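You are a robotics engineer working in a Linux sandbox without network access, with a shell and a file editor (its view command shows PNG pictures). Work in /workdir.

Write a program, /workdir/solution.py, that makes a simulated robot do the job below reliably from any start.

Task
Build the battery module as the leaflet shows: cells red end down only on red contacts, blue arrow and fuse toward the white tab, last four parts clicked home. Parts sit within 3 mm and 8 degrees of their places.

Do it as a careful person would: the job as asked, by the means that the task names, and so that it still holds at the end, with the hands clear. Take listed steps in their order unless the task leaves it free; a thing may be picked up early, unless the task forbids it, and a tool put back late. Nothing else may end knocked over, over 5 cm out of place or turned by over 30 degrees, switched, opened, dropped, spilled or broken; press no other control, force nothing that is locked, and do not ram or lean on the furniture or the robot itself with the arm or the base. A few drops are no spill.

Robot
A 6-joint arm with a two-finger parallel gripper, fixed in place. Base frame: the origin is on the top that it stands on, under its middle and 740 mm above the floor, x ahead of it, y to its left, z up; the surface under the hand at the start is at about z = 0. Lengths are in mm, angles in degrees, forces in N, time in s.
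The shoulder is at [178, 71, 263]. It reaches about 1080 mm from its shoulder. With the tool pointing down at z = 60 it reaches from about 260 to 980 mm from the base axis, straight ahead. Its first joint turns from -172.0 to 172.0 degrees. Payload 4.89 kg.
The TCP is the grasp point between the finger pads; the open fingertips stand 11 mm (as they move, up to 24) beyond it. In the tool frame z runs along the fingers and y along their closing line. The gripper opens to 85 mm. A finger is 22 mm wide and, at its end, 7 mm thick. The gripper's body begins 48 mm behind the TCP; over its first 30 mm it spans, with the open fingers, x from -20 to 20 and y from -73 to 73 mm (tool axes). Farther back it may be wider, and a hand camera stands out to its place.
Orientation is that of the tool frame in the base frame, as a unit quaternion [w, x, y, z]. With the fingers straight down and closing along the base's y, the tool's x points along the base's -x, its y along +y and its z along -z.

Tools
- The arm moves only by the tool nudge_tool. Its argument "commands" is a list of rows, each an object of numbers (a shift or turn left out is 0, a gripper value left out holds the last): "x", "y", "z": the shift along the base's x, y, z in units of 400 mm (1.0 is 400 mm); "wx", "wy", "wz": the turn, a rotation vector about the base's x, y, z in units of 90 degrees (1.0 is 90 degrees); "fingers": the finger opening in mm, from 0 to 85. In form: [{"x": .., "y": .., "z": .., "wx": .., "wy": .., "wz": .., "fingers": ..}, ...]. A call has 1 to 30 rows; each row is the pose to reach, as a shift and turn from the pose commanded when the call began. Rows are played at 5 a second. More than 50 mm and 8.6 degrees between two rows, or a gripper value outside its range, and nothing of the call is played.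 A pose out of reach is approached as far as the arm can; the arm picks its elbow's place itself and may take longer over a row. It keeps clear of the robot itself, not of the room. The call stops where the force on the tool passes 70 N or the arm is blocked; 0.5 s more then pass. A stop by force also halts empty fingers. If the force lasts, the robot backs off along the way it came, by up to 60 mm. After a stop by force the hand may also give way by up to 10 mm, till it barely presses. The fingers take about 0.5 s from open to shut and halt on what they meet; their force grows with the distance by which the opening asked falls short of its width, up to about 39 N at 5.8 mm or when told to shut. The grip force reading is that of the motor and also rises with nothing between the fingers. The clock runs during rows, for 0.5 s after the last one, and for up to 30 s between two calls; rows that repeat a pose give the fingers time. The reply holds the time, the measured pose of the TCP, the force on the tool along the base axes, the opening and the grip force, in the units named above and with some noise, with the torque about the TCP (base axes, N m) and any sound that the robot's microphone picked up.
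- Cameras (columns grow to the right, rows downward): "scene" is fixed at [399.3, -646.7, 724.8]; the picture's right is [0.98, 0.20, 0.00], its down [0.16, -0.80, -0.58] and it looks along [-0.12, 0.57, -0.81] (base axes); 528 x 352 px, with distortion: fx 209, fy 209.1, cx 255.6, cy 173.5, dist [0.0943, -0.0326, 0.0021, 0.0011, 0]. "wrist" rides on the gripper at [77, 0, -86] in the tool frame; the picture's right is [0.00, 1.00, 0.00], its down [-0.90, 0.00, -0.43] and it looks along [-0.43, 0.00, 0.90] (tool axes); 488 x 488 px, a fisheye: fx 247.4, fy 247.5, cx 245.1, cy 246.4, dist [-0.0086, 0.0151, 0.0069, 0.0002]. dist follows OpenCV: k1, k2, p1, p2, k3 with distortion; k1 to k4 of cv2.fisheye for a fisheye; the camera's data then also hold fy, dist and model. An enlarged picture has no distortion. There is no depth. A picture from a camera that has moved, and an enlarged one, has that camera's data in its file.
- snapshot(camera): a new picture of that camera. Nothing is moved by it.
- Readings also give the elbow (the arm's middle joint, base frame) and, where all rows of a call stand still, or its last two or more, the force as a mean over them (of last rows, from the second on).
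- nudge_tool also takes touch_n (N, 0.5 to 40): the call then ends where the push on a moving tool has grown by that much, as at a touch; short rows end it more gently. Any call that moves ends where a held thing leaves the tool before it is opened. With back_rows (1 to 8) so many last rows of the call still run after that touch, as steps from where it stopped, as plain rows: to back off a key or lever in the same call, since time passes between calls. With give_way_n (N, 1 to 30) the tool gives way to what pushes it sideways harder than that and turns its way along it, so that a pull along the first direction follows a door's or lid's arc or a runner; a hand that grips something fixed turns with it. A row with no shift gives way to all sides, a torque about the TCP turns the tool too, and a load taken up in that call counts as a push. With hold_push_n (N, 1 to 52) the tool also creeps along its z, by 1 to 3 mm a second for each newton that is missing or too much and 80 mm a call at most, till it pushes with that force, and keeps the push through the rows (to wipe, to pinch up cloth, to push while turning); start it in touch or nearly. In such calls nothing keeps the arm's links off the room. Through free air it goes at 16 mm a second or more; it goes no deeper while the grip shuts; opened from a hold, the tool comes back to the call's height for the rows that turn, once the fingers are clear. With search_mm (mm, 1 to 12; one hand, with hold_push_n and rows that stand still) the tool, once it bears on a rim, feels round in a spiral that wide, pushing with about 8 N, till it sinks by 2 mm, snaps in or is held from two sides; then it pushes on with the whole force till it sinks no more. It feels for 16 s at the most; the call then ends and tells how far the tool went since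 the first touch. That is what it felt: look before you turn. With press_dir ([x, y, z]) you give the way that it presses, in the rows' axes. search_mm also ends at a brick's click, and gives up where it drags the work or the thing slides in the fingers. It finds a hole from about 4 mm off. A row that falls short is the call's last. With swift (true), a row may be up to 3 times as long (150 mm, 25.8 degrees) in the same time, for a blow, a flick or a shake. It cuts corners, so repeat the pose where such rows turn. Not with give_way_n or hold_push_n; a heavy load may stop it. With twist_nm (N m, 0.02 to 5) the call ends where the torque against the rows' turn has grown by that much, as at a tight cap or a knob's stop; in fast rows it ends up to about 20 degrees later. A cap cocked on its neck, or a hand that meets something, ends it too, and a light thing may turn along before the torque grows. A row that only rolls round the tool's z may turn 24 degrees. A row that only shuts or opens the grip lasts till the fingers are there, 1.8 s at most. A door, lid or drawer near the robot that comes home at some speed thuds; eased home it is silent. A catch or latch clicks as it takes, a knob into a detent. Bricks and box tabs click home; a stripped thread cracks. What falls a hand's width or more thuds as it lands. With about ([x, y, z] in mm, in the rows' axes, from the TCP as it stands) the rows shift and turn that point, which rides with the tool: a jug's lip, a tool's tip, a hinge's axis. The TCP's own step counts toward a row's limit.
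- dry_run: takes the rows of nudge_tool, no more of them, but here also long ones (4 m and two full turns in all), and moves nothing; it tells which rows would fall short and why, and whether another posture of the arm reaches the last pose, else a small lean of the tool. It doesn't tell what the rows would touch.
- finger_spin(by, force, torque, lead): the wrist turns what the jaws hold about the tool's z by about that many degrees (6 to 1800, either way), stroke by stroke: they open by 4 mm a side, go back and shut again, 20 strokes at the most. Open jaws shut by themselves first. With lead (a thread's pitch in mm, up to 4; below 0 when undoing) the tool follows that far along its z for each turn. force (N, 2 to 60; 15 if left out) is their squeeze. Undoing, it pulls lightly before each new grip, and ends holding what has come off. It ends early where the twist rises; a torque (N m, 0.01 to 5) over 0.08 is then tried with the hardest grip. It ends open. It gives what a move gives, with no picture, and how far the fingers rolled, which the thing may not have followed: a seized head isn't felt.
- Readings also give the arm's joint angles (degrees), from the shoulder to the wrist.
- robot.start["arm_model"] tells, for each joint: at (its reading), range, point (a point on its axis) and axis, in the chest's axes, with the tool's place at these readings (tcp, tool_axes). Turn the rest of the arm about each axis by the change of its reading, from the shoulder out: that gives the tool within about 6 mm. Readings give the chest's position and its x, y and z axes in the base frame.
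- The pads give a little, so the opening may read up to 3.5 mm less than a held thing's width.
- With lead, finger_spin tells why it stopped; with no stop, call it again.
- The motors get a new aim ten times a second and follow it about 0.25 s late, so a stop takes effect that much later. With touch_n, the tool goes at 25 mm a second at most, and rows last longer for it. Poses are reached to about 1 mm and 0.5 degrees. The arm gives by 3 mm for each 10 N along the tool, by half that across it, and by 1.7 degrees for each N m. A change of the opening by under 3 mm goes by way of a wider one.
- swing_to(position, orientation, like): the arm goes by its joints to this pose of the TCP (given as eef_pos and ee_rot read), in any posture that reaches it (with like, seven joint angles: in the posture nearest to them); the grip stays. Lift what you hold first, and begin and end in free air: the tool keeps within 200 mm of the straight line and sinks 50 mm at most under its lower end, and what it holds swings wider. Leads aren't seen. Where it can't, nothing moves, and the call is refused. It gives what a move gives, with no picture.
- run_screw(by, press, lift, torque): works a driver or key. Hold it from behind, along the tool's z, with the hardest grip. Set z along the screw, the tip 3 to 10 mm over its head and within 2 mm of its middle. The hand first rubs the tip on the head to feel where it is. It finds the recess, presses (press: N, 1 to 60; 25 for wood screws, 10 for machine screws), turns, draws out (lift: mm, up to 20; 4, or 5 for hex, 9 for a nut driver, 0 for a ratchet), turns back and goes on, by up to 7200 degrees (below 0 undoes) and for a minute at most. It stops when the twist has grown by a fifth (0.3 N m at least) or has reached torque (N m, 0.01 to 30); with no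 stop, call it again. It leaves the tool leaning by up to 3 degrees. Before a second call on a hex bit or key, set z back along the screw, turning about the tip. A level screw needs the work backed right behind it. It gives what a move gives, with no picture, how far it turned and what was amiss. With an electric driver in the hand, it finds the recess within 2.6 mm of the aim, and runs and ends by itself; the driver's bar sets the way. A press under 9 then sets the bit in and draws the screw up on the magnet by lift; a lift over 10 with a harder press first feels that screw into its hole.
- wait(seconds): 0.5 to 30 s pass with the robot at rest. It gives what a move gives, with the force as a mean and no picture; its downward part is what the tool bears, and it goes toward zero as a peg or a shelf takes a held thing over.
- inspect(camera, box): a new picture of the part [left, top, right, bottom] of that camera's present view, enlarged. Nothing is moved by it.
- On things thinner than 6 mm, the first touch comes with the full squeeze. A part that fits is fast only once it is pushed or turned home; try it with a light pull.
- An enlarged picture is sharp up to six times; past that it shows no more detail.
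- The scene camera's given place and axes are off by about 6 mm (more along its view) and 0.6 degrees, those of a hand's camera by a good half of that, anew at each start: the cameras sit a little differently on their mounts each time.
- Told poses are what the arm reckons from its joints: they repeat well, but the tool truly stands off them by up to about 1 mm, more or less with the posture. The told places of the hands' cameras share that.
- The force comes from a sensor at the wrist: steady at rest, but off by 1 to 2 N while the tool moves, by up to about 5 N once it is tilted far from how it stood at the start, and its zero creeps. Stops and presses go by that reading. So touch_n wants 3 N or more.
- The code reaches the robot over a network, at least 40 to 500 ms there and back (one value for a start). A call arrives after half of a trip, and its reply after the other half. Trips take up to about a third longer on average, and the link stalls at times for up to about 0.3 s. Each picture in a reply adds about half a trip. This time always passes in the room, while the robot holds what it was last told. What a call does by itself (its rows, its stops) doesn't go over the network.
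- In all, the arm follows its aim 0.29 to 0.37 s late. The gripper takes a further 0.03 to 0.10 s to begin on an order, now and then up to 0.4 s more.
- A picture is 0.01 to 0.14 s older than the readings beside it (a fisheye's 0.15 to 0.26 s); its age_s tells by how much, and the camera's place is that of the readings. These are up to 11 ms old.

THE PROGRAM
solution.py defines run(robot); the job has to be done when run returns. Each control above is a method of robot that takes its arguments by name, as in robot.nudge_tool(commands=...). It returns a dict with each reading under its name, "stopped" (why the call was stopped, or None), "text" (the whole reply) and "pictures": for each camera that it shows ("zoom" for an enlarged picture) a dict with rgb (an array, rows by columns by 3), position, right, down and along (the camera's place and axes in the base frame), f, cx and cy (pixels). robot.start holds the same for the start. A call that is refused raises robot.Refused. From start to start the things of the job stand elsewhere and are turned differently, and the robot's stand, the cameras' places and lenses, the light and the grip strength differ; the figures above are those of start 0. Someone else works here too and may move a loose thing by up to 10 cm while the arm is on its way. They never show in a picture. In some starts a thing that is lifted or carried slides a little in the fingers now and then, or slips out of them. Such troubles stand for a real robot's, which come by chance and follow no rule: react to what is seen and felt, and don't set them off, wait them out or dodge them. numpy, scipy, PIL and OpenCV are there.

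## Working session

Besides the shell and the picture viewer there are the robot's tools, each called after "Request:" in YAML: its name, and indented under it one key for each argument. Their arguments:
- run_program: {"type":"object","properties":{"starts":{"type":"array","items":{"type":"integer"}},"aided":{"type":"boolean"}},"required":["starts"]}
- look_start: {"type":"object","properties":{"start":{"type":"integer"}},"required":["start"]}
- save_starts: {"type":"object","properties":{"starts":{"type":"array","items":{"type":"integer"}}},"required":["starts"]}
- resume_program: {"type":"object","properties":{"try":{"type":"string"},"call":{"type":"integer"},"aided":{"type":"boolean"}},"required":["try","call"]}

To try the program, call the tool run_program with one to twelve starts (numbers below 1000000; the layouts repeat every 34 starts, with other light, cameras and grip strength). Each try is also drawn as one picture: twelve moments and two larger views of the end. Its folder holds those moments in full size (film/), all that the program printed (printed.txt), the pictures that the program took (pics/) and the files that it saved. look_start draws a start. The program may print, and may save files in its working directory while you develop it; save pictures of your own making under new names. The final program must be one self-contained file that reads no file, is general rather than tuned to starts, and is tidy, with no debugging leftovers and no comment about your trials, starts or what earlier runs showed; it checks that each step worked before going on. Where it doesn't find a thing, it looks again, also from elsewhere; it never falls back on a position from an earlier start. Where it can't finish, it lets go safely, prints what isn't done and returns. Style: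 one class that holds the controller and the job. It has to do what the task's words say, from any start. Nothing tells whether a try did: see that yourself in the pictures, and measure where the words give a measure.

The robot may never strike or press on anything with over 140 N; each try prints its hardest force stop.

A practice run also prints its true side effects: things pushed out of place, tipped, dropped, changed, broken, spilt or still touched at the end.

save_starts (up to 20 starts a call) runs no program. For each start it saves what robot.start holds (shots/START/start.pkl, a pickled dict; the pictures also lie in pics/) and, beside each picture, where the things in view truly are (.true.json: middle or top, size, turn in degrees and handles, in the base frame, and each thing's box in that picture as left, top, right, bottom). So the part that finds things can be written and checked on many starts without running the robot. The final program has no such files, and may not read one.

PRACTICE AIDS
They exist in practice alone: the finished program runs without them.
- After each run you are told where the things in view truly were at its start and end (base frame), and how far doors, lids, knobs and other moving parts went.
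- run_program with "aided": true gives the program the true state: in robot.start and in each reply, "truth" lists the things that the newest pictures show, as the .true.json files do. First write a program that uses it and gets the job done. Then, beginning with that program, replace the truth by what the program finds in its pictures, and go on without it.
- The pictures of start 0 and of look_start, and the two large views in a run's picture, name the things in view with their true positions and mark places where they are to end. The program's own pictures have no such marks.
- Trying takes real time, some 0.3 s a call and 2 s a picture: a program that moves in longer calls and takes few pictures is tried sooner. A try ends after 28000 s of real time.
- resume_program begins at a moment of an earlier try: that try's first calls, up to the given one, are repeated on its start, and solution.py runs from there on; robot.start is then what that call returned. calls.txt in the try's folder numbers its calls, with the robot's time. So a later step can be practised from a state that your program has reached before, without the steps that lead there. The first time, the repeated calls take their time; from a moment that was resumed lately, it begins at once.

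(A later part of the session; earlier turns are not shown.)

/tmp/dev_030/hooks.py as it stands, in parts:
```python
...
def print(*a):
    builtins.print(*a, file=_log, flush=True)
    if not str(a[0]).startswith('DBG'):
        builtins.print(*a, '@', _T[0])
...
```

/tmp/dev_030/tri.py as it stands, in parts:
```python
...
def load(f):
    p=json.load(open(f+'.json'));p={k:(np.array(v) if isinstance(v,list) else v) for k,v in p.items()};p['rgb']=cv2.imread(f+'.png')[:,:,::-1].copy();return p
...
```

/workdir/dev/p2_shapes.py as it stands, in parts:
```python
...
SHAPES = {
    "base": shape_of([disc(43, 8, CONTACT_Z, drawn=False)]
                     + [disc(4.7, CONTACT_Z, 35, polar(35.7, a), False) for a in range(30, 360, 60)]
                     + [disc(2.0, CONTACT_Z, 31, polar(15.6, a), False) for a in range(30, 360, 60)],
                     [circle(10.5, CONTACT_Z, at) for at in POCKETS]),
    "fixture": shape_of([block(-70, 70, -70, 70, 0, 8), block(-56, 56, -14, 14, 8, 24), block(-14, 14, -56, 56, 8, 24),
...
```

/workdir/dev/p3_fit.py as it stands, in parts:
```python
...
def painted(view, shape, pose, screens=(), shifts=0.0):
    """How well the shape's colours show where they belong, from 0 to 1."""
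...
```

Request:
run_program:
  starts: [170,196,201,202,203,205,206,207,208,209,210,211]
  aided: true

```text
start 170: the program ran to its end; ended at 866 s after 541 calls; force stops 0; side effects: none; picture: runs/031_start170/film.png
truly, at the start (base frame, mm): green battery cell middle [849.0, -414.0, 33.0], turned 20.0 degrees; green battery cell middle [705.0, -135.0, 39.0], turned 153.0 degrees; green battery cell middle [559.0, -341.0, 33.0], turned -110.0 degrees; green battery cell middle [426.0, -375.0, 33.0], turned -34.0 degrees; green battery cell middle [721.0, -75.0, 39.0], turned -138.0 degrees; green battery cell middle [669.0, -84.0, 39.0], turned -115.0 degrees; green battery cell middle [618.0, -93.0, 39.0], turned -92.0 degrees; bus plate middle [288.0, -94.0, 27.0], turned -65.0 degrees; spacer sleeve middle [379.0, -119.0, 13.0], turned 22.0 degrees; guard board middle [303.0, -393.0, 10.0], turned 107.0 degrees; retainer cap middle [120.0, -272.0, 9.0], turned 162.0 degrees; orange fuse middle [273.0, -219.0, 5.0], turned 128.0 degrees; module case middle [585.0, -448.0, 68.0], turned -93.0 degrees; module lid middle [168.0, -379.0, 7.0], turned -84.0 degrees; contact base middle [450.0, -256.0, 22.0], turned 180.0 degrees; board rest middle [300.0, -310.0, 5.0], turned 180.0 degrees
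truly, at the end (base frame, mm): module case middle [451.0, -260.0, 92.0], turned -92.0 degrees; module lid middle [451.0, -260.0, 161.0], turned -90.0 degrees; contact base middle [451.0, -257.0, 22.0], turned 180.0 degrees; board rest middle [300.0, -310.0, 5.0], turned 180.0 degrees; fuse block middle [195.0, -245.0, 9.0], turned 180.0 degrees; cell rack middle [674.0, -112.0, 9.0], turned -170.0 degrees; module leaflet middle [292.0, -576.0, 133.0], turned 179.0 degrees
The module is built. @ 861.4

start 196: the program ran to its end; ended at 856 s after 545 calls; force stops 0; side effects: none; picture: runs/031_start196/film.png
truly, at the start (base frame, mm): green battery cell middle [914.0, -271.0, 33.0], turned -115.0 degrees; green battery cell middle [786.0, -326.0, 39.0], turned 138.0 degrees; green battery cell middle [734.0, -322.0, 39.0], turned 161.0 degrees; green battery cell middle [612.0, -332.0, 33.0], turned -135.0 degrees; green battery cell middle [817.0, -273.0, 39.0], turned -153.0 degrees; green battery cell middle [645.0, -146.0, 33.0], turned -23.0 degrees; green battery cell middle [713.0, -264.0, 39.0], turned -107.0 degrees; bus plate middle [394.0, -176.0, 27.0], turned -31.0 degrees; spacer sleeve middle [166.0, -378.0, 13.0], turned 172.0 degrees; guard board middle [518.0, -449.0, 10.0], turned 120.0 degrees; retainer cap middle [229.0, -158.0, 9.0], turned 32.0 degrees; orange fuse middle [242.0, -220.0, 5.0], turned 143.0 degrees; module case middle [812.0, -439.0, 68.0], turned -159.0 degrees; module lid middle [271.0, -463.0, 7.0], turned 158.0 degrees; board rest middle [350.0, -360.0, 5.0], turned 180.0 degrees; contact base middle [500.0, -306.0, 22.0], turned 180.0 degrees
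truly, at the end (base frame, mm): module case middle [500.0, -310.0, 92.0], turned -175.0 degrees; module lid middle [500.0, -310.0, 161.0], turned -105.0 degrees; contact base middle [500.0, -307.0, 22.0], turned -180.0 degrees; board rest middle [350.0, -360.0, 5.0], turned 180.0 degrees; fuse block middle [245.0, -295.0, 9.0], turned 180.0 degrees; module leaflet middle [567.0, -628.0, 133.0], turned 180.0 degrees; cell rack middle [763.0, -296.0, 9.0], turned 175.0 degrees
Trouble: the cell has left the fingers. @ 276.5
The module is built. @ 851.3

start 201: the program ran to its end; ended at 926 s after 546 calls; force stops 0; side effects: none; picture: runs/031_start201/film.png
truly, at the start (base frame, mm): green battery cell middle [793.0, -518.0, 33.0], turned 172.0 degrees; green battery cell middle [695.0, -358.0, 33.0], turned -114.0 degrees; green battery cell middle [732.0, -243.0, 39.0], turned -176.0 degrees; green battery cell middle [573.0, -450.0, 33.0], turned -165.0 degrees; green battery cell middle [789.0, -165.0, 39.0], turned -130.0 degrees; green battery cell middle [740.0, -181.0, 39.0], turned -107.0 degrees; green battery cell middle [690.0, -197.0, 39.0], turned -84.0 degrees; bus plate middle [407.0, -164.0, 27.0], turned 176.0 degrees; spacer sleeve middle [339.0, -290.0, 13.0], turned -97.0 degrees; guard board middle [382.0, -471.0, 10.0], turned 137.0 degrees; retainer cap middle [307.0, -73.0, 9.0], turned -70.0 degrees; orange fuse middle [305.0, -161.0, 5.0], turned 57.0 degrees; module case middle [716.0, -441.0, 68.0], turned 5.0 degrees; module lid middle [60.0, -388.0, 7.0], turned 118.0 degrees; contact base middle [500.0, -306.0, 22.0], turned 180.0 degrees; board rest middle [350.0, -360.0, 5.0], turned 180.0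 degrees
truly, at the end (base frame, mm): module case middle [500.0, -310.0, 92.0], turned 2.0 degrees; module lid middle [500.0, -310.0, 161.0], turned 90.0 degrees; contact base middle [500.0, -306.0, 22.0], turned -180.0 degrees; board rest middle [350.0, -360.0, 5.0], turned 180.0 degrees; fuse block middle [245.0, -295.0, 9.0], turned 180.0 degrees; cell rack middle [749.0, -208.0, 9.0], turned -162.0 degrees; module leaflet middle [474.0, -658.0, 133.0], turned -175.0 degrees
The module is built. @ 921.7

start 202: the program ran to its end; ended at 866 s after 545 calls; force stops 0; side effects: none; picture: runs/031_start202/film.png
truly, at the start (base frame, mm): green battery cell middle [1006.0, -257.0, 33.0], turned -38.0 degrees; green battery cell middle [860.0, -260.0, 39.0], turned 140.0 degrees; green battery cell middle [808.0, -257.0, 39.0], turned 163.0 degrees; green battery cell middle [503.0, -359.0, 33.0], turned 5.0 degrees; green battery cell middle [900.0, -82.0, 33.0], turned 4.0 degrees; green battery cell middle [836.0, -203.0, 39.0], turned -128.0 degrees; green battery cell middle [785.0, -200.0, 39.0], turned -105.0 degrees; bus plate middle [641.0, -95.0, 27.0], turned -42.0 degrees; spacer sleeve middle [333.0, -477.0, 13.0], turned -59.0 degrees; guard board middle [550.0, -457.0, 10.0], turned -140.0 degrees; retainer cap middle [450.0, -133.0, 9.0], turned -171.0 degrees; orange fuse middle [415.0, -206.0, 5.0], turned 24.0 degrees; module case middle [765.0, -422.0, 68.0], turned 173.0 degrees; module lid middle [224.0, -158.0, 7.0], turned -75.0 degrees; contact base middle [600.0, -256.0, 22.0], turned 180.0 degrees; board rest middle [450.0, -310.0, 5.0], turned 180.0 degrees
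truly, at the end (base frame, mm): module case middle [601.0, -260.0, 92.0], turned 175.0 degrees; module lid middle [601.0, -260.0, 161.0], turned -90.0 degrees; contact base middle [600.0, -257.0, 22.0], turned -180.0 degrees; board rest middle [450.0, -310.0, 5.0], turned 180.0 degrees; cell rack middle [836.0, -231.0, 9.0], turned 177.0 degrees; fuse block middle [345.0, -245.0, 9.0], turned 180.0 degrees; module leaflet middle [560.0, -627.0, 133.0], turned 179.0 degrees
The module is built. @ 861.8

start 203: the program ran to its end; ended at 736 s after 509 calls; force stops 0; side effects: none; picture: runs/031_start203/film.png
truly, at the start (base frame, mm): green battery cell middle [803.0, -271.0, 39.0], turned -129.0 degrees; green battery cell middle [727.0, -308.0, 39.0], turned 143.0 degrees; green battery cell middle [635.0, -430.0, 33.0], turned 21.0 degrees; green battery cell middle [608.0, -373.0, 13.0], turned -88.0 degrees; green battery cell middle [771.0, -176.0, 13.0], turned -178.0 degrees; green battery cell middle [705.0, -56.0, 33.0], turned 71.0 degrees; green battery cell middle [649.0, -252.0, 39.0], turned -102.0 degrees; bus plate middle [471.0, -116.0, 27.0], turned -50.0 degrees; spacer sleeve middle [361.0, -106.0, 13.0], turned -159.0 degrees; guard board middle [322.0, -353.0, 18.0], turned 88.0 degrees; retainer cap middle [272.0, -221.0, 9.0], turned -123.0 degrees; orange fuse middle [101.0, -264.0, 5.0], turned -67.0 degrees; module case middle [465.0, -453.0, 68.0], turned -147.0 degrees; module lid middle [192.0, -458.0, 7.0], turned 14.0 degrees; contact base middle [500.0, -306.0, 22.0], turned 180.0 degrees; fuse block middle [245.0, -295.0, 9.0], turned 180.0 degrees
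truly, at the end (base frame, mm): module case middle [500.0, -310.0, 92.0], turned -119.0 degrees; module lid middle [500.0, -310.0, 162.0], turned -60.0 degrees; contact base middle [500.0, -307.0, 22.0], turned 180.0 degrees; board rest middle [346.0, -380.0, 5.0], turned 179.0 degrees; cell rack middle [701.0, -280.0, 9.0], turned -180.0 degrees; fuse block middle [245.0, -295.0, 9.0], turned 180.0 degrees; module leaflet middle [561.0, -649.0, 133.0], turned 179.0 degrees
Trouble: the bus plate is not where it was seen. @ 406.2
The module is built. @ 731.1

start 205: the program ran to its end; ended at 825 s after 550 calls; force stops 0; side effects: none; picture: runs/031_start205/film.png
truly, at the start (base frame, mm): green battery cell middle [389.0, -804.0, 33.0], turned -119.0 degrees; green battery cell middle [358.0, -662.0, 33.0], turned 171.0 degrees; green battery cell middle [282.0, -746.0, 33.0], turned 31.0 degrees; green battery cell middle [388.0, -585.0, 33.0], turned -27.0 degrees; green battery cell middle [573.0, -695.0, 39.0], turned 163.0 degrees; green battery cell middle [539.0, -656.0, 39.0], turned -174.0 degrees; green battery cell middle [543.0, -570.0, 13.0], turned 135.0 degrees; bus plate middle [337.0, -332.0, 27.0], turned -77.0 degrees; spacer sleeve middle [-12.0, -263.0, 13.0], turned 44.0 degrees; guard board middle [433.0, -444.0, 10.0], turned 57.0 degrees; retainer cap middle [159.0, -555.0, 9.0], turned -173.0 degrees; orange fuse middle [215.0, -289.0, 5.0], turned 10.0 degrees; module case middle [225.0, -688.0, 68.0], turned -56.0 degrees; module lid middle [18.0, -406.0, 7.0], turned -142.0 degrees; module leaflet middle [36.0, -750.0, 133.0], turned 134.0 degrees; board rest middle [134.0, -431.0, 5.0], turned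 135.0 degrees
truly, at the end (base frame, mm): module case middle [276.0, -503.0, 92.0], turned -55.0 degrees; module lid middle [276.0, -503.0, 161.0], turned 90.0 degrees; contact base middle [278.0, -500.0, 22.0], turned 135.0 degrees; board rest middle [134.0, -431.0, 5.0], turned 135.0 degrees; fuse block middle [106.0, -311.0, 9.0], turned 135.0 degrees; module leaflet middle [36.0, -750.0, 133.0], turned 134.0 degrees; cell rack middle [517.0, -674.0, 9.0], turned 131.0 degrees
Trouble: the case is not where it was seen. @ 663.9
The module is built. @ 820.7

start 206: the program ran to its end; ended at 910 s after 503 calls; force stops 0; side effects: none; picture: runs/031_start206/film.png
truly, at the start (base frame, mm): green battery cell middle [889.0, -211.0, 33.0], turned -117.0 degrees; green battery cell middle [780.0, -268.0, 13.0], turned 1.0 degrees; green battery cell middle [722.0, -203.0, 39.0], turned 168.0 degrees; green battery cell middle [494.0, -425.0, 33.0], turned 155.0 degrees; green battery cell middle [799.0, -145.0, 39.0], turned -146.0 degrees; green battery cell middle [747.0, -146.0, 39.0], turned -123.0 degrees; green battery cell middle [634.0, -270.0, 33.0], turned -20.0 degrees; bus plate middle [390.0, -75.0, 27.0], turned 9.0 degrees; spacer sleeve middle [106.0, -388.0, 13.0], turned 18.0 degrees; guard board middle [529.0, -150.0, 10.0], turned -49.0 degrees; retainer cap middle [423.0, -195.0, 9.0], turned 73.0 degrees; orange fuse middle [355.0, -183.0, 5.0], turned 171.0 degrees; module case middle [800.0, -404.0, 68.0], turned -125.0 degrees; module lid middle [207.0, -470.0, 7.0], turned -102.0 degrees; module leaflet middle [477.0, -668.0, 133.0], turned 178.0 degrees; board rest middle [350.0, -360.0, 5.0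], turned 180.0 degrees
truly, at the end (base frame, mm): module case middle [501.0, -310.0, 92.0], turned -138.0 degrees; module lid middle [501.0, -310.0, 161.0], turned -105.0 degrees; contact base middle [500.0, -307.0, 22.0], turned -180.0 degrees; board rest middle [350.0, -360.0, 5.0], turned 180.0 degrees; fuse block middle [245.0, -295.0, 9.0], turned 180.0 degrees; cell rack middle [748.0, -174.0, 9.0], turned -178.0 degrees; module leaflet middle [477.0, -668.0, 133.0], turned 178.0 degrees
The module is built. @ 905.6

start 207: the program ran to its end; ended at 989 s after 632 calls; force stops 1, the hardest at 70 N; side effects: none; picture: runs/031_start207/film.png
truly, at the start (base frame, mm): green battery cell middle [1012.0, -262.0, 33.0], turned 37.0 degrees; green battery cell middle [870.0, -256.0, 39.0], turned 146.0 degrees; green battery cell middle [818.0, -259.0, 39.0], turned 169.0 degrees; green battery cell middle [712.0, -360.0, 13.0], turned -100.0 degrees; green battery cell middle [893.0, -47.0, 33.0], turned 110.0 degrees; green battery cell middle [842.0, -202.0, 39.0], turned -122.0 degrees; green battery cell middle [790.0, -204.0, 39.0], turned -99.0 degrees; bus plate middle [504.0, -423.0, 27.0], turned 3.0 degrees; spacer sleeve middle [498.0, -156.0, 13.0], turned 166.0 degrees; guard board middle [584.0, -4.0, 10.0], turned 107.0 degrees; retainer cap middle [578.0, -131.0, 9.0], turned 29.0 degrees; orange fuse middle [385.0, -149.0, 5.0], turned -134.0 degrees; module case middle [807.0, -370.0, 68.0], turned -123.0 degrees; module lid middle [315.0, -401.0, 7.0], turned -80.0 degrees; board rest middle [450.0, -310.0, 5.0], turned 180.0 degrees; fuse block middle [345.0, -245.0, 9.0], turned 180.0 degrees
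truly, at the end (base frame, mm): module case middle [600.0, -261.0, 92.0], turned -125.0 degrees; module lid middle [600.0, -260.0, 161.0], turned -90.0 degrees; contact base middle [600.0, -257.0, 22.0], turned -180.0 degrees; board rest middle [450.0, -310.0, 5.0], turned 180.0 degrees; cell rack middle [842.0, -230.0, 9.0], turned -177.0 degrees; fuse block middle [345.0, -245.0, 9.0], turned 180.0 degrees; module leaflet middle [639.0, -597.0, 133.0], turned 179.0 degrees
Trouble: the cell has left the fingers. @ 178.8
Trouble: the cell has left the fingers. @ 398.1
Trouble: the cell has left the fingers. @ 466.8
Trouble: the cell has left the fingers. @ 549.9
The module is built. @ 985.1

start 208: the program ran to its end; ended at 846 s after 515 calls; force stops 0; side effects: none; picture: runs/031_start208/film.png
truly, at the start (base frame, mm): green battery cell middle [804.0, -234.0, 39.0], turned 8.0 degrees; green battery cell middle [736.0, -284.0, 39.0], turned 153.0 degrees; green battery cell middle [685.0, -293.0, 39.0], turned 176.0 degrees; green battery cell middle [607.0, -368.0, 33.0], turned 82.0 degrees; green battery cell middle [752.0, -224.0, 39.0], turned -138.0 degrees; green battery cell middle [700.0, -233.0, 39.0], turned -115.0 degrees; green battery cell middle [551.0, -130.0, 33.0], turned -127.0 degrees; bus plate middle [309.0, -182.0, 27.0], turned -49.0 degrees; spacer sleeve middle [465.0, -161.0, 13.0], turned 67.0 degrees; guard board middle [366.0, -399.0, 17.0], turned 97.0 degrees; retainer cap middle [248.0, -409.0, 9.0], turned 128.0 degrees; orange fuse middle [406.0, -208.0, 5.0], turned 97.0 degrees; module case middle [721.0, -436.0, 68.0], turned -13.0 degrees; module lid middle [481.0, -457.0, 7.0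], turned 115.0 degrees; contact base middle [500.0, -306.0, 22.0], turned 180.0 degrees; board rest middle [350.0, -360.0, 5.0], turned -180.0 degrees
truly, at the end (base frame, mm): module case middle [501.0, -310.0, 92.0], turned 3.0 degrees; module lid middle [501.0, -310.0, 161.0], turned 105.0 degrees; contact base middle [501.0, -307.0, 22.0], turned 180.0 degrees; board rest middle [350.0, -360.0, 5.0], turned -180.0 degrees; cell rack middle [705.0, -261.0, 9.0], turned -170.0 degrees; fuse block middle [245.0, -295.0, 9.0], turned 180.0 degrees; module leaflet middle [488.0, -653.0, 133.0], turned -175.0 degrees
Trouble: the case is not where it was seen. @ 708.1
The module is built. @ 841.9

start 209: the program ran to its end; ended at 744 s after 544 calls; force stops 0; side effects: none; picture: runs/031_start209/film.png
truly, at the start (base frame, mm): green battery cell middle [910.0, -297.0, 13.0], turned -98.0 degrees; green battery cell middle [823.0, -377.0, 13.0], turned 2.0 degrees; green battery cell middle [742.0, -313.0, 39.0], turned 164.0 degrees; green battery cell middle [590.0, -297.0, 33.0], turned -115.0 degrees; green battery cell middle [807.0, -87.0, 33.0], turned -161.0 degrees; green battery cell middle [770.0, -258.0, 39.0], turned -127.0 degrees; green battery cell middle [718.0, -256.0, 39.0], turned -104.0 degrees; bus plate middle [401.0, -153.0, 27.0], turned 115.0 degrees; spacer sleeve middle [87.0, -413.0, 13.0], turned -103.0 degrees; guard board middle [459.0, -493.0, 10.0], turned 7.0 degrees; retainer cap middle [103.0, -361.0, 9.0], turned -64.0 degrees; orange fuse middle [279.0, -128.0, 5.0], turned 50.0 degrees; module case middle [721.0, -451.0, 68.0], turned -25.0 degrees; module lid middle [243.0, -402.0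, 7.0], turned -173.0 degrees; contact base middle [500.0, -306.0, 22.0], turned 180.0 degrees; board rest middle [350.0, -360.0, 5.0], turned 180.0 degrees
truly, at the end (base frame, mm): module case middle [501.0, -310.0, 92.0], turned -24.0 degrees; module lid middle [501.0, -310.0, 161.0], turned -90.0 degrees; contact base middle [500.0, -307.0, 22.0], turned -180.0 degrees; board rest middle [350.0, -360.0, 5.0], turned 180.0 degrees; fuse block middle [245.0, -295.0, 9.0], turned 180.0 degrees; cell rack middle [770.0, -285.0, 9.0], turned 178.0 degrees; module leaflet middle [481.0, -675.0, 133.0], turned -177.0 degrees
Trouble: the fuse has left the fingers. @ 557.3
Trouble: the fuse does not sit in its place. @ 578.8
The module is built. @ 740.2

start 210: the program ran to its end; ended at 795 s after 523 calls; force stops 0; side effects: none; picture: runs/031_start210/film.png
truly, at the start (base frame, mm): green battery cell middle [899.0, -280.0, 33.0], turned -92.0 degrees; green battery cell middle [853.0, -195.0, 39.0], turned 133.0 degrees; green battery cell middle [801.0, -186.0, 39.0], turned 156.0 degrees; green battery cell middle [727.0, -334.0, 33.0], turned -171.0 degrees; green battery cell middle [888.0, -144.0, 39.0], turned -158.0 degrees; green battery cell middle [837.0, -135.0, 39.0], turned -135.0 degrees; green battery cell middle [786.0, -126.0, 39.0], turned -112.0 degrees; bus plate middle [495.0, -82.0, 27.0], turned -52.0 degrees; spacer sleeve middle [313.0, -156.0, 13.0], turned 84.0 degrees; guard board middle [367.0, -431.0, 10.0], turned -165.0 degrees; retainer cap middle [284.0, -408.0, 9.0], turned -178.0 degrees; orange fuse middle [468.0, -242.0, 10.0], turned 2.0 degrees; module case middle [524.0, -404.0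, 68.0], turned 0.0 degrees; module lid middle [195.0, -459.0, 7.0], turned -9.0 degrees; fuse block middle [295.0, -245.0, 9.0], turned 180.0 degrees; board rest middle [400.0, -310.0, 5.0], turned 180.0 degrees
truly, at the end (base frame, mm): module case middle [550.0, -260.0, 92.0], turned 16.0 degrees; module lid middle [550.0, -260.0, 161.0], turned 106.0 degrees; contact base middle [550.0, -257.0, 22.0], turned -180.0 degrees; board rest middle [400.0, -310.0, 5.0], turned 180.0 degrees; fuse block middle [295.0, -245.0, 9.0], turned 180.0 degrees; module leaflet middle [538.0, -604.0, 133.0], turned 177.0 degrees; cell rack middle [832.0, -162.0, 9.0], turned 170.0 degrees
The module is built. @ 790.5

start 211: the program ran to its end; ended at 812 s after 534 calls; force stops 0; side effects: none; picture: runs/031_start211/film.png
truly, at the start (base frame, mm): green battery cell middle [929.0, -268.0, 13.0], turned 94.0 degrees; green battery cell middle [815.0, -291.0, 39.0], turned 142.0 degrees; green battery cell middle [763.0, -291.0, 39.0], turned 165.0 degrees; green battery cell middle [405.0, -347.0, 33.0], turned 60.0 degrees; green battery cell middle [842.0, -236.0, 39.0], turned -149.0 degrees; green battery cell middle [790.0, -235.0, 39.0], turned -126.0 degrees; green battery cell middle [639.0, -267.0, 33.0], turned -80.0 degrees; bus plate middle [487.0, -131.0, 27.0], turned 98.0 degrees; spacer sleeve middle [315.0, -226.0, 13.0], turned 63.0 degrees; guard board middle [609.0, -449.0, 10.0], turned 178.0 degrees; retainer cap middle [453.0, -453.0, 9.0], turned 143.0 degrees; orange fuse middle [81.0, -401.0, 5.0], turned -27.0 degrees; module case middle [727.0, -443.0, 68.0], turned -94.0 degrees; module lid middle [192.0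, -469.0, 7.0], turned 104.0 degrees; contact base middle [500.0, -306.0, 22.0], turned 180.0 degrees; board rest middle [350.0, -360.0, 5.0], turned 180.0 degrees
truly, at the end (base frame, mm): module case middle [500.0, -310.0, 92.0], turned -94.0 degrees; module lid middle [500.0, -310.0, 161.0], turned 91.0 degrees; contact base middle [500.0, -307.0, 22.0], turned 179.0 degrees; board rest middle [350.0, -360.0, 5.0], turned 180.0 degrees; module leaflet middle [538.0, -631.0, 133.0], turned 177.0 degrees; fuse block middle [245.0, -295.0, 9.0], turned 180.0 degrees; cell rack middle [789.0, -263.0, 9.0], turned 179.0 degrees
Trouble: the fingers missed the fuse. @ 596.0
The module is built. @ 808.0
```

```bash
cd /workdir && grep -n "Trouble\|reply\|heard" runs/031_start207/log.txt | head -60; echo; grep -n -B8 -A6 "Trouble" runs/031_start207/log.txt | cut -c1-220 | head -120
```

```text
36:Trouble: the cell has left the fingers.
76:DBG reply 398.1 [778.  -78.7  88.8] [ 0.1 -0.1  0.1] 0.0 ['stops so far: 1, the hardest at 70 N', 'stopped in row 5: the force on the tool passed its limit at 70 N (the readings are from after the stop); the c']
77:Trouble: the cell has left the fingers.
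88:DBG reply 466.8 [672.1 -94.7  88.4] [-0.3  0.4  0.9] 0.0 ['stops so far: 1, the hardest at 70 N', 'stopped in row 8: the held thing left the tool; the commanded pose is now the measured one']
89:Trouble: the cell has left the fingers.
103:DBG reply 549.9 [686.5  11.6  95.2] [-0.3 -0.1 -0.2] 0.0 ['stops so far: 1, the hardest at 70 N', 'stopped in row 5: the held thing left the tool; the commanded pose is now the measured one']
104:Trouble: the cell has left the fingers.
168:DBG heard: snap 1 nudge_tool
204:DBG heard: snap 2 nudge_tool
220:DBG heard: snap 3 nudge_tool
248:DBG heard: snap 4 nudge_tool

28-DBG STEP 3 cell t 136.8
29-DBG 13 t140 locate cell 0.89 [ 709.5 -360.    13. ] tilt 90.0 [0.89] | true-est [2.5 0.  0. ] tilt 90 yaw -100.0
30-DBG grip cell lean 15 room 1.62 suits False open 40
31-DBG 14 t144 locate cell 0.92 [ 709.4 -360.    13. ] tilt 90.0 [0.92] | true-est [ 2.6 -0.   0. ] tilt 90 yaw -100.0
32-DBG squeeze gap 25.8 F [ 0.  -0.1  0.8] off [0.6 0.2 0.3]
33-DBG 15 t159 in hand cell 0.94 [688.4 -78.8  57.1] tilt 90.4 [-1.2  0.4  0.8] [-0.1  0.2 -0.4] | true-est [ 1.6 -0.2  0.9] tilt 90 yaw -90.0
34-DBG squeeze gap 25.8 F [ 0.1 -0.8  0.6] off [ 0.4 -0.6 -0.1]
35-DBG 16 t175 in hand cell 0.61 [686.  -79.6  42.8] tilt 179.0 [-12.   1.  11.] [ 0.  -0.8  0. ] | true-est [ 0.  -0.4 -9.8] tilt 179 yaw -79.0
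36:Trouble: the cell has left the fingers.
37-DBG stock [] missing {}
38-DBG STEP 3 cell t 192.4
39-DBG 17 t201 locate cell 0.83 [641.  -80.3  13. ] tilt 90.0 [0.83] | true-est [2.  0.3 0. ] tilt 90 yaw -90.0
40-DBG grip cell lean 0 room 3.0 suits False open 40
41-DBG 18 t204 locate cell 0.87 [641.  -80.1  13. ] tilt 90.0 [0.87] | true-est [2.  0.1 0. ] tilt 90 yaw -90.0
42-DBG squeeze gap 25.5 F [0.  0.1 0.9] off [ 0.4 -0.4 -0.1]
--
69-DBG 33 t373 built cell 0.97 [ 574.7 -273.5   51.2] tilt 179.7 [0.  0.5 2.8] [-0.   0.3  0.7] | true-est [ 1.3 -0.5 -3.2] tilt 180 yaw -176.0
70-DBG STEP 5 cell t 372.8
71-DBG 34 t377 locate cell 0.93 [892.  -47.9  32.4] tilt 0.0 [0.93, 0.59] | true-est [1.  0.9 0.6] tilt 0 yaw 110.0
72-DBG grip cell lean 0 room 3.0 suits False open 40
73-DBG 35 t380 locate cell 0.90 [892.  -47.8  32.4] tilt 0.0 [0.9, 0.51] | true-est [1.  0.8 0.6] tilt 0 yaw 110.0
74-DBG squeeze gap 25.5 F [-0.1  0.2  0.6] off [-0.1 -0.   0.5]
75-DBG 36 t395 in hand cell 0.91 [775.8 -80.3  76.3] tilt 0.4 [-0.9 -1.3  1. ] [ 0.3  0.  -0. ] | true-est [1.2 1.3 1.7] tilt 0 yaw 79.0
76-DBG reply 398.1 [778.  -78.7  88.8] [ 0.1 -0.1  0.1] 0.0 ['stops so far: 1, the hardest at 70 N', 'stopped in row 5: the force on the tool passed its limit at 70 N (the readings are from after the stop); the c']
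77:Trouble: the cell has left the fingers.
78-DBG stock [] missing {}
79-DBG STEP 5 cell t 408.9
80-DBG 37 t417 locate cell 0.97 [1009.6 -262.8   32.4] tilt 0.0 [0.97, 0.51] | true-est [2.4 0.8 0.6] tilt 0 yaw 37.0
81-DBG grip cell lean 25 room 2.56 suits False open 40
82-DBG 38 t421 locate cell 0.86 [1009.6 -262.7   32.4] tilt 0.0 [0.86, 0.23] | true-est [2.4 0.7 0.6] tilt 0 yaw 37.0
83-DBG squeeze gap 25.5 F [-0.7 -0.2  0.8] off [-0.5 -0.1  0.1]
84-DBG 39 t437 in hand cell 0.94 [ 688.1 -111.2   76.4] tilt 0.2 [-0.8 -0.3  1.7] [ 0.  -0.2 -0. ] | true-est [0.9 0.2 1.6] tilt 0 yaw 11.0
85-DBG squeeze gap 25.5 F [-0.4  0.5  2.1] off [0.1 0.3 0.4]
86-DBG 40 t453 in hand cell 0.95 [ 685.3 -108.3   70.8] tilt 88.4 [-0.5 -0.4  2.7] [ 0.3 -1.8 -0.4] | true-est [1.7 0.3 0.2] tilt 90 yaw 45.0
87-DBG squeeze gap 25.5 F [-0.7  0.2  1.1] off [ 0.5  0.1 -0.6]
88-DBG reply 466.8 [672.1 -94.7  88.4] [-0.3  0.4  0.9] 0.0 ['stops so far: 1, the hardest at 70 N', 'stopped in row 8: the held thing left the tool; the commanded pose is now the measured one']
89:Trouble: the cell has left the fingers.
90-DBG stock [] missing {}
91-DBG STEP 5 cell t 479.5
92-DBG 41 t487 locate cell 0.96 [ 675.4 -107.6   13. ] tilt 90.0 [0.96] | true-est [1.6 0.6 0. ] tilt 90 yaw 41.0
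93-DBG grip cell lean 0 room 3.0 suits False open 40
94-DBG 42 t493 locate cell 0.89 [ 675.7 -107.3   13. ] tilt 90.0 [0.89] | true-est [1.3 0.3 0. ] tilt 90 yaw 41.0
95-DBG squeeze gap 25.5 F [ 0.2 -0.1  0.5] off [-0.  -0.1 -0.5]
96-DBG 43 t508 in hand cell 0.88 [687.2  10.4  57.5] tilt 90.3 [-0.5  0.2  0.8] [ 0.  -0.1 -0.2] | true-est [0.8 0.6 0.5] tilt 90 yaw 89.0
97-DBG squeeze gap 25.8 F [ 0.  -0.6  0.9] off [0.  0.4 0.3]
98-DBG 44 t524 in hand cell 0.91 [684.5  10.5  55.9] tilt 179.2 [0.2 0.9 1.9] [-0.5  0.2 -0.6] | true-est [ 1.5 -0.5 -0.9] tilt 179 yaw 103.0
99-DBG 45 t538 locate cell 0.93 [686.9  11.6  32.4] tilt 180.0 [0.93, 0.6] | true-est [1.1 0.4 0.6] tilt 180 yaw 102.0
100-DBG grip cell lean 0 room 3.0 suits True open 40
101-DBG 46 t541 locate cell 0.94 [687.   11.6  32.4] tilt 180.0 [0.94, 0.63] | true-est [1.  0.4 0.6] tilt 180 yaw 102.0
102-DBG squeeze gap 25.8 F [-0.2 -0.3  0.6] off [-0.2  0.3  1. ]
103-DBG reply 549.9 [686.5  11.6  95.2] [-0.3 -0.1 -0.2] 0.0 ['stops so far: 1, the hardest at 70 N', 'stopped in row 5: the held thing left the tool; the commanded pose is now the measured one']
104:Trouble: the cell has left the fingers.
105-DBG stock [('rack', 841, -229, 0.85)] missing {}
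106-DBG stock [('rack', 841, -229, 0.79)] missing {}
107-DBG STEP 5 cell t 577.8
108-DBG 47 t585 locate cell 0.94 [685.9  11.1  32.4] tilt 180.0 [0.94, 0.63] | true-est [ 1.1 -0.1  0.6] tilt 180 yaw 105.0
109-DBG grip cell lean 0 room 3.0 suits True open 40
110-DBG 48 t590 locate cell 0.94 [685.9  11.1  32.4] tilt 180.0 [0.94, 0.43] | true-est [ 1.1 -0.1  0.6] tilt 180 yaw 105.0
```

```bash
cd /workdir && grep -n -E "^ *(19[0-9]|2[0-9][0-9])\b" runs/031_start207/calls.txt | head -5; awk '{print}' runs/031_start207/calls.txt | sed -n 225,262p | cut -c1-260; ls runs/031_start207 | head -30; ls runs/031_start207/film
```

```text
190:190 305.3 s nudge_tool
191:191 308.4 s nudge_tool
192:192 310.0 s nudge_tool
193:193 314.2 s nudge_tool
194:194 314.4 s inspect
225 371.1 s nudge_tool
226 371.4 s dry_run
227 372.8 s nudge_tool
228 373.0 s inspect
229 374.0 s dry_run
230 377.2 s nudge_tool
231 377.4 s snapshot
232 377.8 s inspect
233 378.7 s dry_run
234 380.3 s nudge_tool
235 380.5 s inspect
236 382.3 s nudge_tool
237 385.7 s nudge_tool
238 387.3 s nudge_tool
239 389.1 s nudge_tool
240 392.8 s dry_run
241 395.0 s nudge_tool
242 395.2 s snapshot
243 395.6 s inspect
244 398.1 s nudge_tool
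245 400.1 s nudge_tool
246 400.4 s dry_run
247 403.0 s nudge_tool
248 403.2 s snapshot
249 403.5 s dry_run
250 406.0 s nudge_tool
251 406.2 s snapshot
252 406.5 s dry_run
253 408.9 s nudge_tool
254 409.2 s snapshot
255 412.6 s dry_run
256 417.2 s nudge_tool
257 417.5 s snapshot
258 417.8 s inspect
259 418.7 s dry_run
260 420.7 s nudge_tool
261 420.9 s inspect
262 422.7 s nudge_tool
calls.txt
d001.jpg
d002.jpg
d002.pkl
d003.jpg
d003.pkl
d004.jpg
d004.pkl
d005.jpg
d006.jpg
d006.pkl
d007.jpg
d007.pkl
d008.jpg
d008.pkl
d009.jpg
d010.jpg
d010.pkl
d011.jpg
d011.pkl
d012.jpg
d012.pkl
d013.jpg
d014.jpg
d014.pkl
d015.jpg
d015.pkl
d016.jpg
d016.pkl
d017.jpg
00_0s.png
01_40s.png
02_77s.png
03_110s.png
04_159s.png
05_223s.png
06_344s.png
07_484s.png
08_631s.png
09_739s.png
10_864s.png
11_989s.png
```

```bash
cd /workdir && for s in 209 211 196; do echo == $s; grep -n -B7 -A9 "Trouble" runs/031_start$s/log.txt | cut -c1-200 | head -48; done
```

```text
== 209
135-DBG STEP 11 fuse t 537.0
136-DBG 61 t540 locate fuse 0.99 [ 280.8 -128.5    4.5] tilt 90.0 [0.99] | true-est [-1.8  0.5  0.5] tilt 90 yaw 50.0
137-DBG grip fuse lean 30 room 3.0 suits True open 43
138-DBG 62 t545 locate fuse 0.89 [ 281.  -128.8    4.5] tilt 90.0 [0.89] | true-est [-2.   0.8  0.5] tilt 90 yaw 50.0
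139-DBG squeeze gap 28.8 F [-0.1  0.1  0.9] off [-0.  -0.1  0.4]
140-DBG heard: thud 1 nudge_tool
141-DBG reply 557.3 [ 439.3 -254.6  172. ] [-2.2  1.6  1. ] 0.0 ['heard: thud', 'stopped in row 19: the held thing left the tool; the commanded pose is now the measured one']
142:Trouble: the fuse has left the fingers.
143-DBG stock [('rack', 768, -285, 0.79)] missing {}
144-DBG STEP 11 fuse t 568.5
145-DBG 63 t574 built fuse 0.48 [ 501.2 -288.9  131.5] tilt 1.7 [-0.8 -2.5  0.6] [-1.6 -0.2  0. ] | true-est [  14.8  290.9 -126.5] tilt 90 yaw 30.0
146-DBG 64 t579 built fuse 0.40 [ 501.2 -288.8  131.5] tilt 1.4 [-0.8 -2.3  0.6] [-1.3 -0.4 -0. ] | true-est [  14.8  290.8 -126.5] tilt 90 yaw 30.0
147:Trouble: the fuse does not sit in its place.
148-DBG stock [('rack', 768, -285, 0.83)] missing {}
149-DBG STEP 11 fuse t 592.2
150-DBG 65 t599 locate fuse 0.89 [517.3   1.6   4.5] tilt 90.0 [0.89] | true-est [-1.3  0.4  0.5] tilt 90 yaw 30.0
151-DBG grip fuse lean 38 room 2.42 suits True open 43
152-DBG 66 t606 locate fuse 0.83 [517.2   1.5   4.5] tilt 90.0 [0.83] | true-est [-1.2  0.5  0.5] tilt 90 yaw 30.0
153-DBG squeeze gap 29.1 F [-1.3  0.9  1.2] off [-0.1 -0.6  0.4]
154-DBG 67 t618 in hand fuse 0.85 [ 503.6 -286.   160.6] tilt 1.1 [ 0.9 -1.2 -1.2] [ 0.   0.7 -0.1] | true-est [-1.6 -0.  -2.6] tilt 0 yaw 1.0
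155-DBG creep 6.5 [-0.1  0.6  0.6]
156-DBG creep 6.6 [0.1 0.1 0.5]
== 211
128-DBG 58 t576 built cap 0.94 [ 498.2 -312.5  123.2] tilt 0.6 [0.1 0.5 1.3] [ 0.6 -0.  -0.1] | true-est [ 0.8  1.5 -0.2] tilt 0 yaw 173.0
129-DBG under board 0.92 [-0.2  0.5 -0. ] [ -1.5  -1.6 110.5] -1.6
130-DBG STEP 11 fuse t 576.2
131-DBG 59 t580 locate fuse 0.84 [  80.  -401.9    4.5] tilt 90.0 [0.84] | true-est [1.  0.9 0.5] tilt 90 yaw -27.0
132-DBG grip fuse lean -15 room 1.8 suits False open 46.8
133-DBG 60 t585 locate fuse 0.84 [  80.1 -401.9    4.5] tilt 90.0 [0.84] | true-est [0.9 0.9 0.5] tilt 90 yaw -27.0
134-DBG missed gap 21.1 [ 0. -1.  7.]
135:Trouble: the fingers missed the fuse.
136-DBG stock [] missing {}
137-DBG STEP 11 fuse t 607.2
138-DBG 61 t616 locate fuse 0.92 [  81.4 -398.     4.5] tilt 90.0 [0.92] | true-est [0.6 1.  0.5] tilt 90 yaw -24.0
139-DBG grip fuse lean 15 room 1.85 suits False open 46.8
140-DBG 62 t620 locate fuse 0.91 [  81.4 -398.     4.5] tilt 90.0 [0.91] | true-est [0.6 1.  0.5] tilt 90 yaw -24.0
141-DBG squeeze gap 32.9 F [-0.4 -1.3  0. ] off [-0.1  0.8  0.1]
142-DBG 63 t648 locate fuse 0.94 [ 524.4 -126.9    4.5] tilt 90.0 [0.94] | true-est [0.6 0.9 0.5] tilt 90 yaw 44.0
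143-DBG grip fuse lean -45 room 2.21 suits True open 43
144-DBG 64 t653 locate fuse 0.94 [ 524.4 -126.8    4.5] tilt 90.0 [0.94] | true-est [0.6 0.8 0.5] tilt 90 yaw 44.0
== 196
47-DBG grip cell lean 0 room 2.29 suits False open 40
48-DBG 23 t240 locate cell 0.79 [ 785.8 -325.8   36.6] tilt 0.2 [0.64, 0.66] | true-est [ 0.2 -0.2  2.4] tilt 0 yaw 138.0
49-DBG squeeze gap 26.0 F [-0.6  0.4  0.7] off [-0.   0.1  0.6]
50-DBG 24 t257 in hand cell 0.84 [ 529.8 -130.    77.4] tilt 0.2 [ 0.3  0.  -0.5] [ 0.  -0.1  0. ] | true-est [ 0.2 -0.   1.6] tilt 0 yaw 111.0
51-DBG squeeze gap 26.0 F [ 0.2  0.3 -1.2] off [0.3 0.4 0. ]
52-DBG 25 t274 in hand cell 0.95 [ 528.4 -128.    71.3] tilt 89.2 [0.1 0.4 2.4] [-0.  -0.9  0. ] | true-est [ 1.6 -1.   0.7] tilt 90 yaw 45.0
53-DBG reply 276.5 [ 552.6 -151.4   40.1] [-0.8  0.3  0. ] 0.0 ['stopped in row 6: the held thing left the tool; the commanded pose is now the measured one']
54:Trouble: the cell has left the fingers.
55-DBG stock [] missing {}
56-DBG STEP 4 cell t 289.5
57-DBG 26 t297 locate cell 0.81 [ 508.6 -122.4   13. ] tilt 90.0 [0.81] | true-est [ 1.4 -0.6  0. ] tilt 90 yaw 59.0
58-DBG grip cell lean 0 room 3.0 suits False open 40
59-DBG 27 t300 locate cell 0.84 [ 508.4 -122.1   13. ] tilt 90.0 [0.84] | true-est [ 1.6 -0.9  0. ] tilt 90 yaw 59.0
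60-DBG squeeze gap 25.6 F [-0.3  0.1  0.6] off [-0.2  0.3  0.2]
61-DBG 28 t314 in hand cell 0.88 [651.  -99.   57.1] tilt 89.8 [-1.   0.6  0.9] [-0.   0.1  0.1] | true-est [ 1.  -0.   0.9] tilt 90 yaw 91.0
62-DBG squeeze gap 25.6 F [ 1.3  0.3 -0.7] off [-0.5 -0.1  0.4]
63-DBG 29 t331 in hand cell 0.92 [648.8 -98.9  57.1] tilt 179.7 [0.8 1.1 0.8] [0.1 0.  0.1] | true-est [ 1.2 -1.1 -0.1] tilt 180 yaw 11.0
```

```bash
cd /workdir && for s in runs/031_start*; do echo "$s: $(grep -c 'heard: snap' $s/log.txt) snaps, $(grep -c 'pop' $s/log.txt) pops, $(grep -c thud $s/log.txt) thuds, $(grep -c 'DBG felt' $s/log.txt) felt"; done; python3 - <<'E'
import glob,re
for f in sorted(glob.glob('/workdir/runs/031_start*/log.txt')):
    L=open(f).read().split('\n')
    out=[]
    for i,l in enumerate(L):
        if 'heard' in l:
            prev=[x for x in L[max(0,i-2):i] if 'creep' in x]
            out.append(prev[-1][10:] if prev else '(no creep)')
    print(f[-12:-8],out)
E
```

```text
runs/031_start170: 4 snaps, 0 pops, 0 thuds, 14 felt
runs/031_start196: 4 snaps, 0 pops, 0 thuds, 14 felt
runs/031_start201: 4 snaps, 0 pops, 0 thuds, 14 felt
runs/031_start202: 4 snaps, 0 pops, 0 thuds, 14 felt
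runs/031_start203: 4 snaps, 0 pops, 0 thuds, 14 felt
runs/031_start205: 4 snaps, 0 pops, 0 thuds, 14 felt
runs/031_start206: 4 snaps, 0 pops, 0 thuds, 14 felt
runs/031_start207: 4 snaps, 0 pops, 0 thuds, 14 felt
runs/031_start208: 4 snaps, 0 pops, 0 thuds, 14 felt
runs/031_start209: 4 snaps, 0 pops, 2 thuds, 14 felt
runs/031_start210: 4 snaps, 0 pops, 0 thuds, 14 felt
runs/031_start211: 4 snaps, 0 pops, 0 thuds, 14 felt
t170 ['6.5 [-0.2  0.1  7.5]', '8.7 [0.2 0.3 5.4]', '6.1 [-0.3 -0.4  3.6]', '6.5 [-0.4 -0.1 11.5]']
t196 ['6.3 [-0.4  0.   6.8]', '9.4 [0.2 0.3 6.3]', '6.0 [-0.5 -0.3  2.3]', '7.0 [-0.1  1.1 11.7]']
t201 ['6.1 [-0.3 -0.4  9.6]', '7.9 [0.3 0.  4.9]', '6.3 [0.4 0.2 2.6]', '6.5 [-0.3  0.2 11.3]']
t202 ['6.3 [-0.8  0.7  8.8]', '7.6 [0.5 0.3 5.3]', '6.3 [0.1 0.4 3.2]', '6.3 [-0.6  0.2 11.2]']
t203 ['7.0 [ 1.3 -0.1  8.1]', '7.1 [0.8 0.5 5.8]', '6.3 [ 0.4 -0.5  3.8]', '6.6 [-0.4 -0.4  5.9]']
t205 ['6.1 [-0.2  0.2  7.2]', '6.5 [-0.4 -0.2  6.1]', '6.5 [0.3 0.5 4. ]', '6.9 [ 0.2  0.6 13.4]']
t206 ['5.6 [-0.9 -0.4  6.6]', '7.7 [0.  0.1 6. ]', '6.9 [-0.6 -0.6  3.6]', '5.6 [ 0.   0.5 11.9]']
t207 ['6.1 [-0.3  0.5  9.5]', '8.7 [-0.1  0.1  6.1]', '7.4 [0.6 0.2 1.8]', '6.1 [-1.   0.2 12.8]']
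t208 ['6.9 [ 0.2 -0.2  9.6]', '8.8 [-0.5  0.5  5.6]', '7.2 [0.4 0.5 2.9]', '6.7 [-0.8  0.5 11.5]']
t209 ['5.9 [0.6 0.5 6.4]', '(no creep)', '(no creep)', '10.1 [-1.   0.9  6.6]', '5.9 [-0.3 -0.1  1.5]', '7.0 [ 0.3  0.2 11.9]']
t210 ['6.9 [-0.7  0.8  7. ]', '7.1 [ 0.5 -0.7  6.2]', '6.2 [-1.1  0.   2.8]', '6.8 [-0.6  0.  10.9]']
t211 ['8.0 [ 0.1 -0.6  8.9]', '8.2 [0.6 0.6 5.5]', '5.7 [0.1 0.  3.5]', '7.0 [ 0.5  0.2 11.5]']
```

```bash
cd /workdir && cat dev/env.py | head -20; cat > dev/t_paint.py <<'E'
import glob,pickle,sys,collections
import numpy as np
src=''.join(open(f'/workdir/dev/{p}').read() for p in ('p1_geo.py','p2_shapes.py','p3_fit.py','p4_survey.py','p5_arm.py'))
exec(src)
res=collections.defaultdict(list)
for f in sorted(glob.glob('/workdir/runs/031_start*/d*.pkl')):
    d=pickle.load(open(f,'rb'))
    if d['what']!='built': continue
    v=Record(**d['views'][-1],slopes={},classes={})
    res[d['kind']].append((round(float(painted(v,SHAPES[d['kind']],d['pose'],d['screens'])),2),f[-12:-4]))
for k,v in res.items(): print(k,len(v),sorted(v)[:6])
E
python3 dev/t_paint.py; grep -h " built " runs/031_start*/log.txt | awk '{k=$5; s=$6; if($5=="bus"){k="plate"; s=$7}; if(!(k in m)||s<m[k])m[k]=s} END{for(k in m)print k,m[k]}'
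```

```text
import json,pickle,glob,sys,time
for _f in ('p1_geo','p2_shapes','p3_fit','p4_survey','p5_arm'): exec(open(f'/workdir/dev/{_f}.py').read())
np.set_printoptions(precision=2,suppress=True,linewidth=160)
def loadpic(f):
    f=f[:-4] if f.endswith('.png') else f
    p=json.load(open(f+'.json'));p['rgb']=cv2.imread(f+'.png')[:,:,::-1].copy();return p
def draw(view,shape,pose,screens=(),img=None,col=(255,255,0)):
    a=view.rgb.copy() if img is None else img
    _,px,_,_=outline(view,shape,pose,[*screens,*view.screens])
    for u in px: cv2.circle(a,(int(round(u[0]*16)),int(round(u[1]*16))),12,col,-1,cv2.LINE_AA,4)
    return a
def sheet(ims,n,out='/workdir/dev/m.png',scale=1):
    H=max(i.shape[0] for i in ims);W=max(i.shape[1] for i in ims);o=[]
    for i in ims:
        c=np.zeros((H,W,3),np.uint8);c[:i.shape[0],:i.shape[1]]=i;o.append(c)
    while len(o)%n:o.append(o[0]*0)
    a=np.vstack([np.hstack(o[k:k+n]) for k in range(0,len(o),n)])
    if scale!=1:a=cv2.resize(a,None,fx=scale,fy=scale,interpolation=cv2.INTER_AREA)
    cv2.imwrite(out,a[:,:,::-1])
def rectify(view,pose,half,ppm=5):
cell 84 [(0.29, '208/d021'), (0.37, '170/d021'), (0.42, '208/d043'), (0.43, '203/d020'), (0.44, '208/d039'), (0.44, '211/d020')]
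bus plate 12 [(0.99, '201/d047'), (1.0, '170/d050'), (1.0, '196/d050'), (1.0, '202/d050'), (1.0, '203/d047'), (1.0, '205/d046')]
sleeve 12 [(1.0, '170/d054'), (1.0, '196/d054'), (1.0, '201/d051'), (1.0, '202/d054'), (1.0, '203/d051'), (1.0, '205/d053')]
board 12 [(0.0, '170/d058'), (0.0, '202/d058'), (0.0, '203/d055'), (0.0, '206/d054'), (0.0, '207/d066'), (0.0, '208/d055')]
cap 12 [(0.64, '202/d062'), (0.67, '196/d065'), (0.67, '205/d061'), (0.67, '206/d058'), (0.67, '207/d070'), (0.68, '170/d065')]
fuse 15 [(0.0, '209/d063'), (0.0, '209/d064'), (0.63, '208/d063'), (0.8, '203/d065'), (0.94, '203/d066'), (1.0, '170/d069')]
case 12 [(1.0, '170/d073'), (1.0, '196/d073'), (1.0, '201/d070'), (1.0, '202/d070'), (1.0, '203/d070'), (1.0, '205/d070')]
lid 12 [(1.0, '170/d077'), (1.0, '196/d077'), (1.0, '201/d077'), (1.0, '202/d077'), (1.0, '203/d074'), (1.0, '205/d076')]
cap 0.91
board 0.83
cell 0.72
lid 0.79
plate 0.82
case 0.68
fuse 0.40
sleeve 0.68
```

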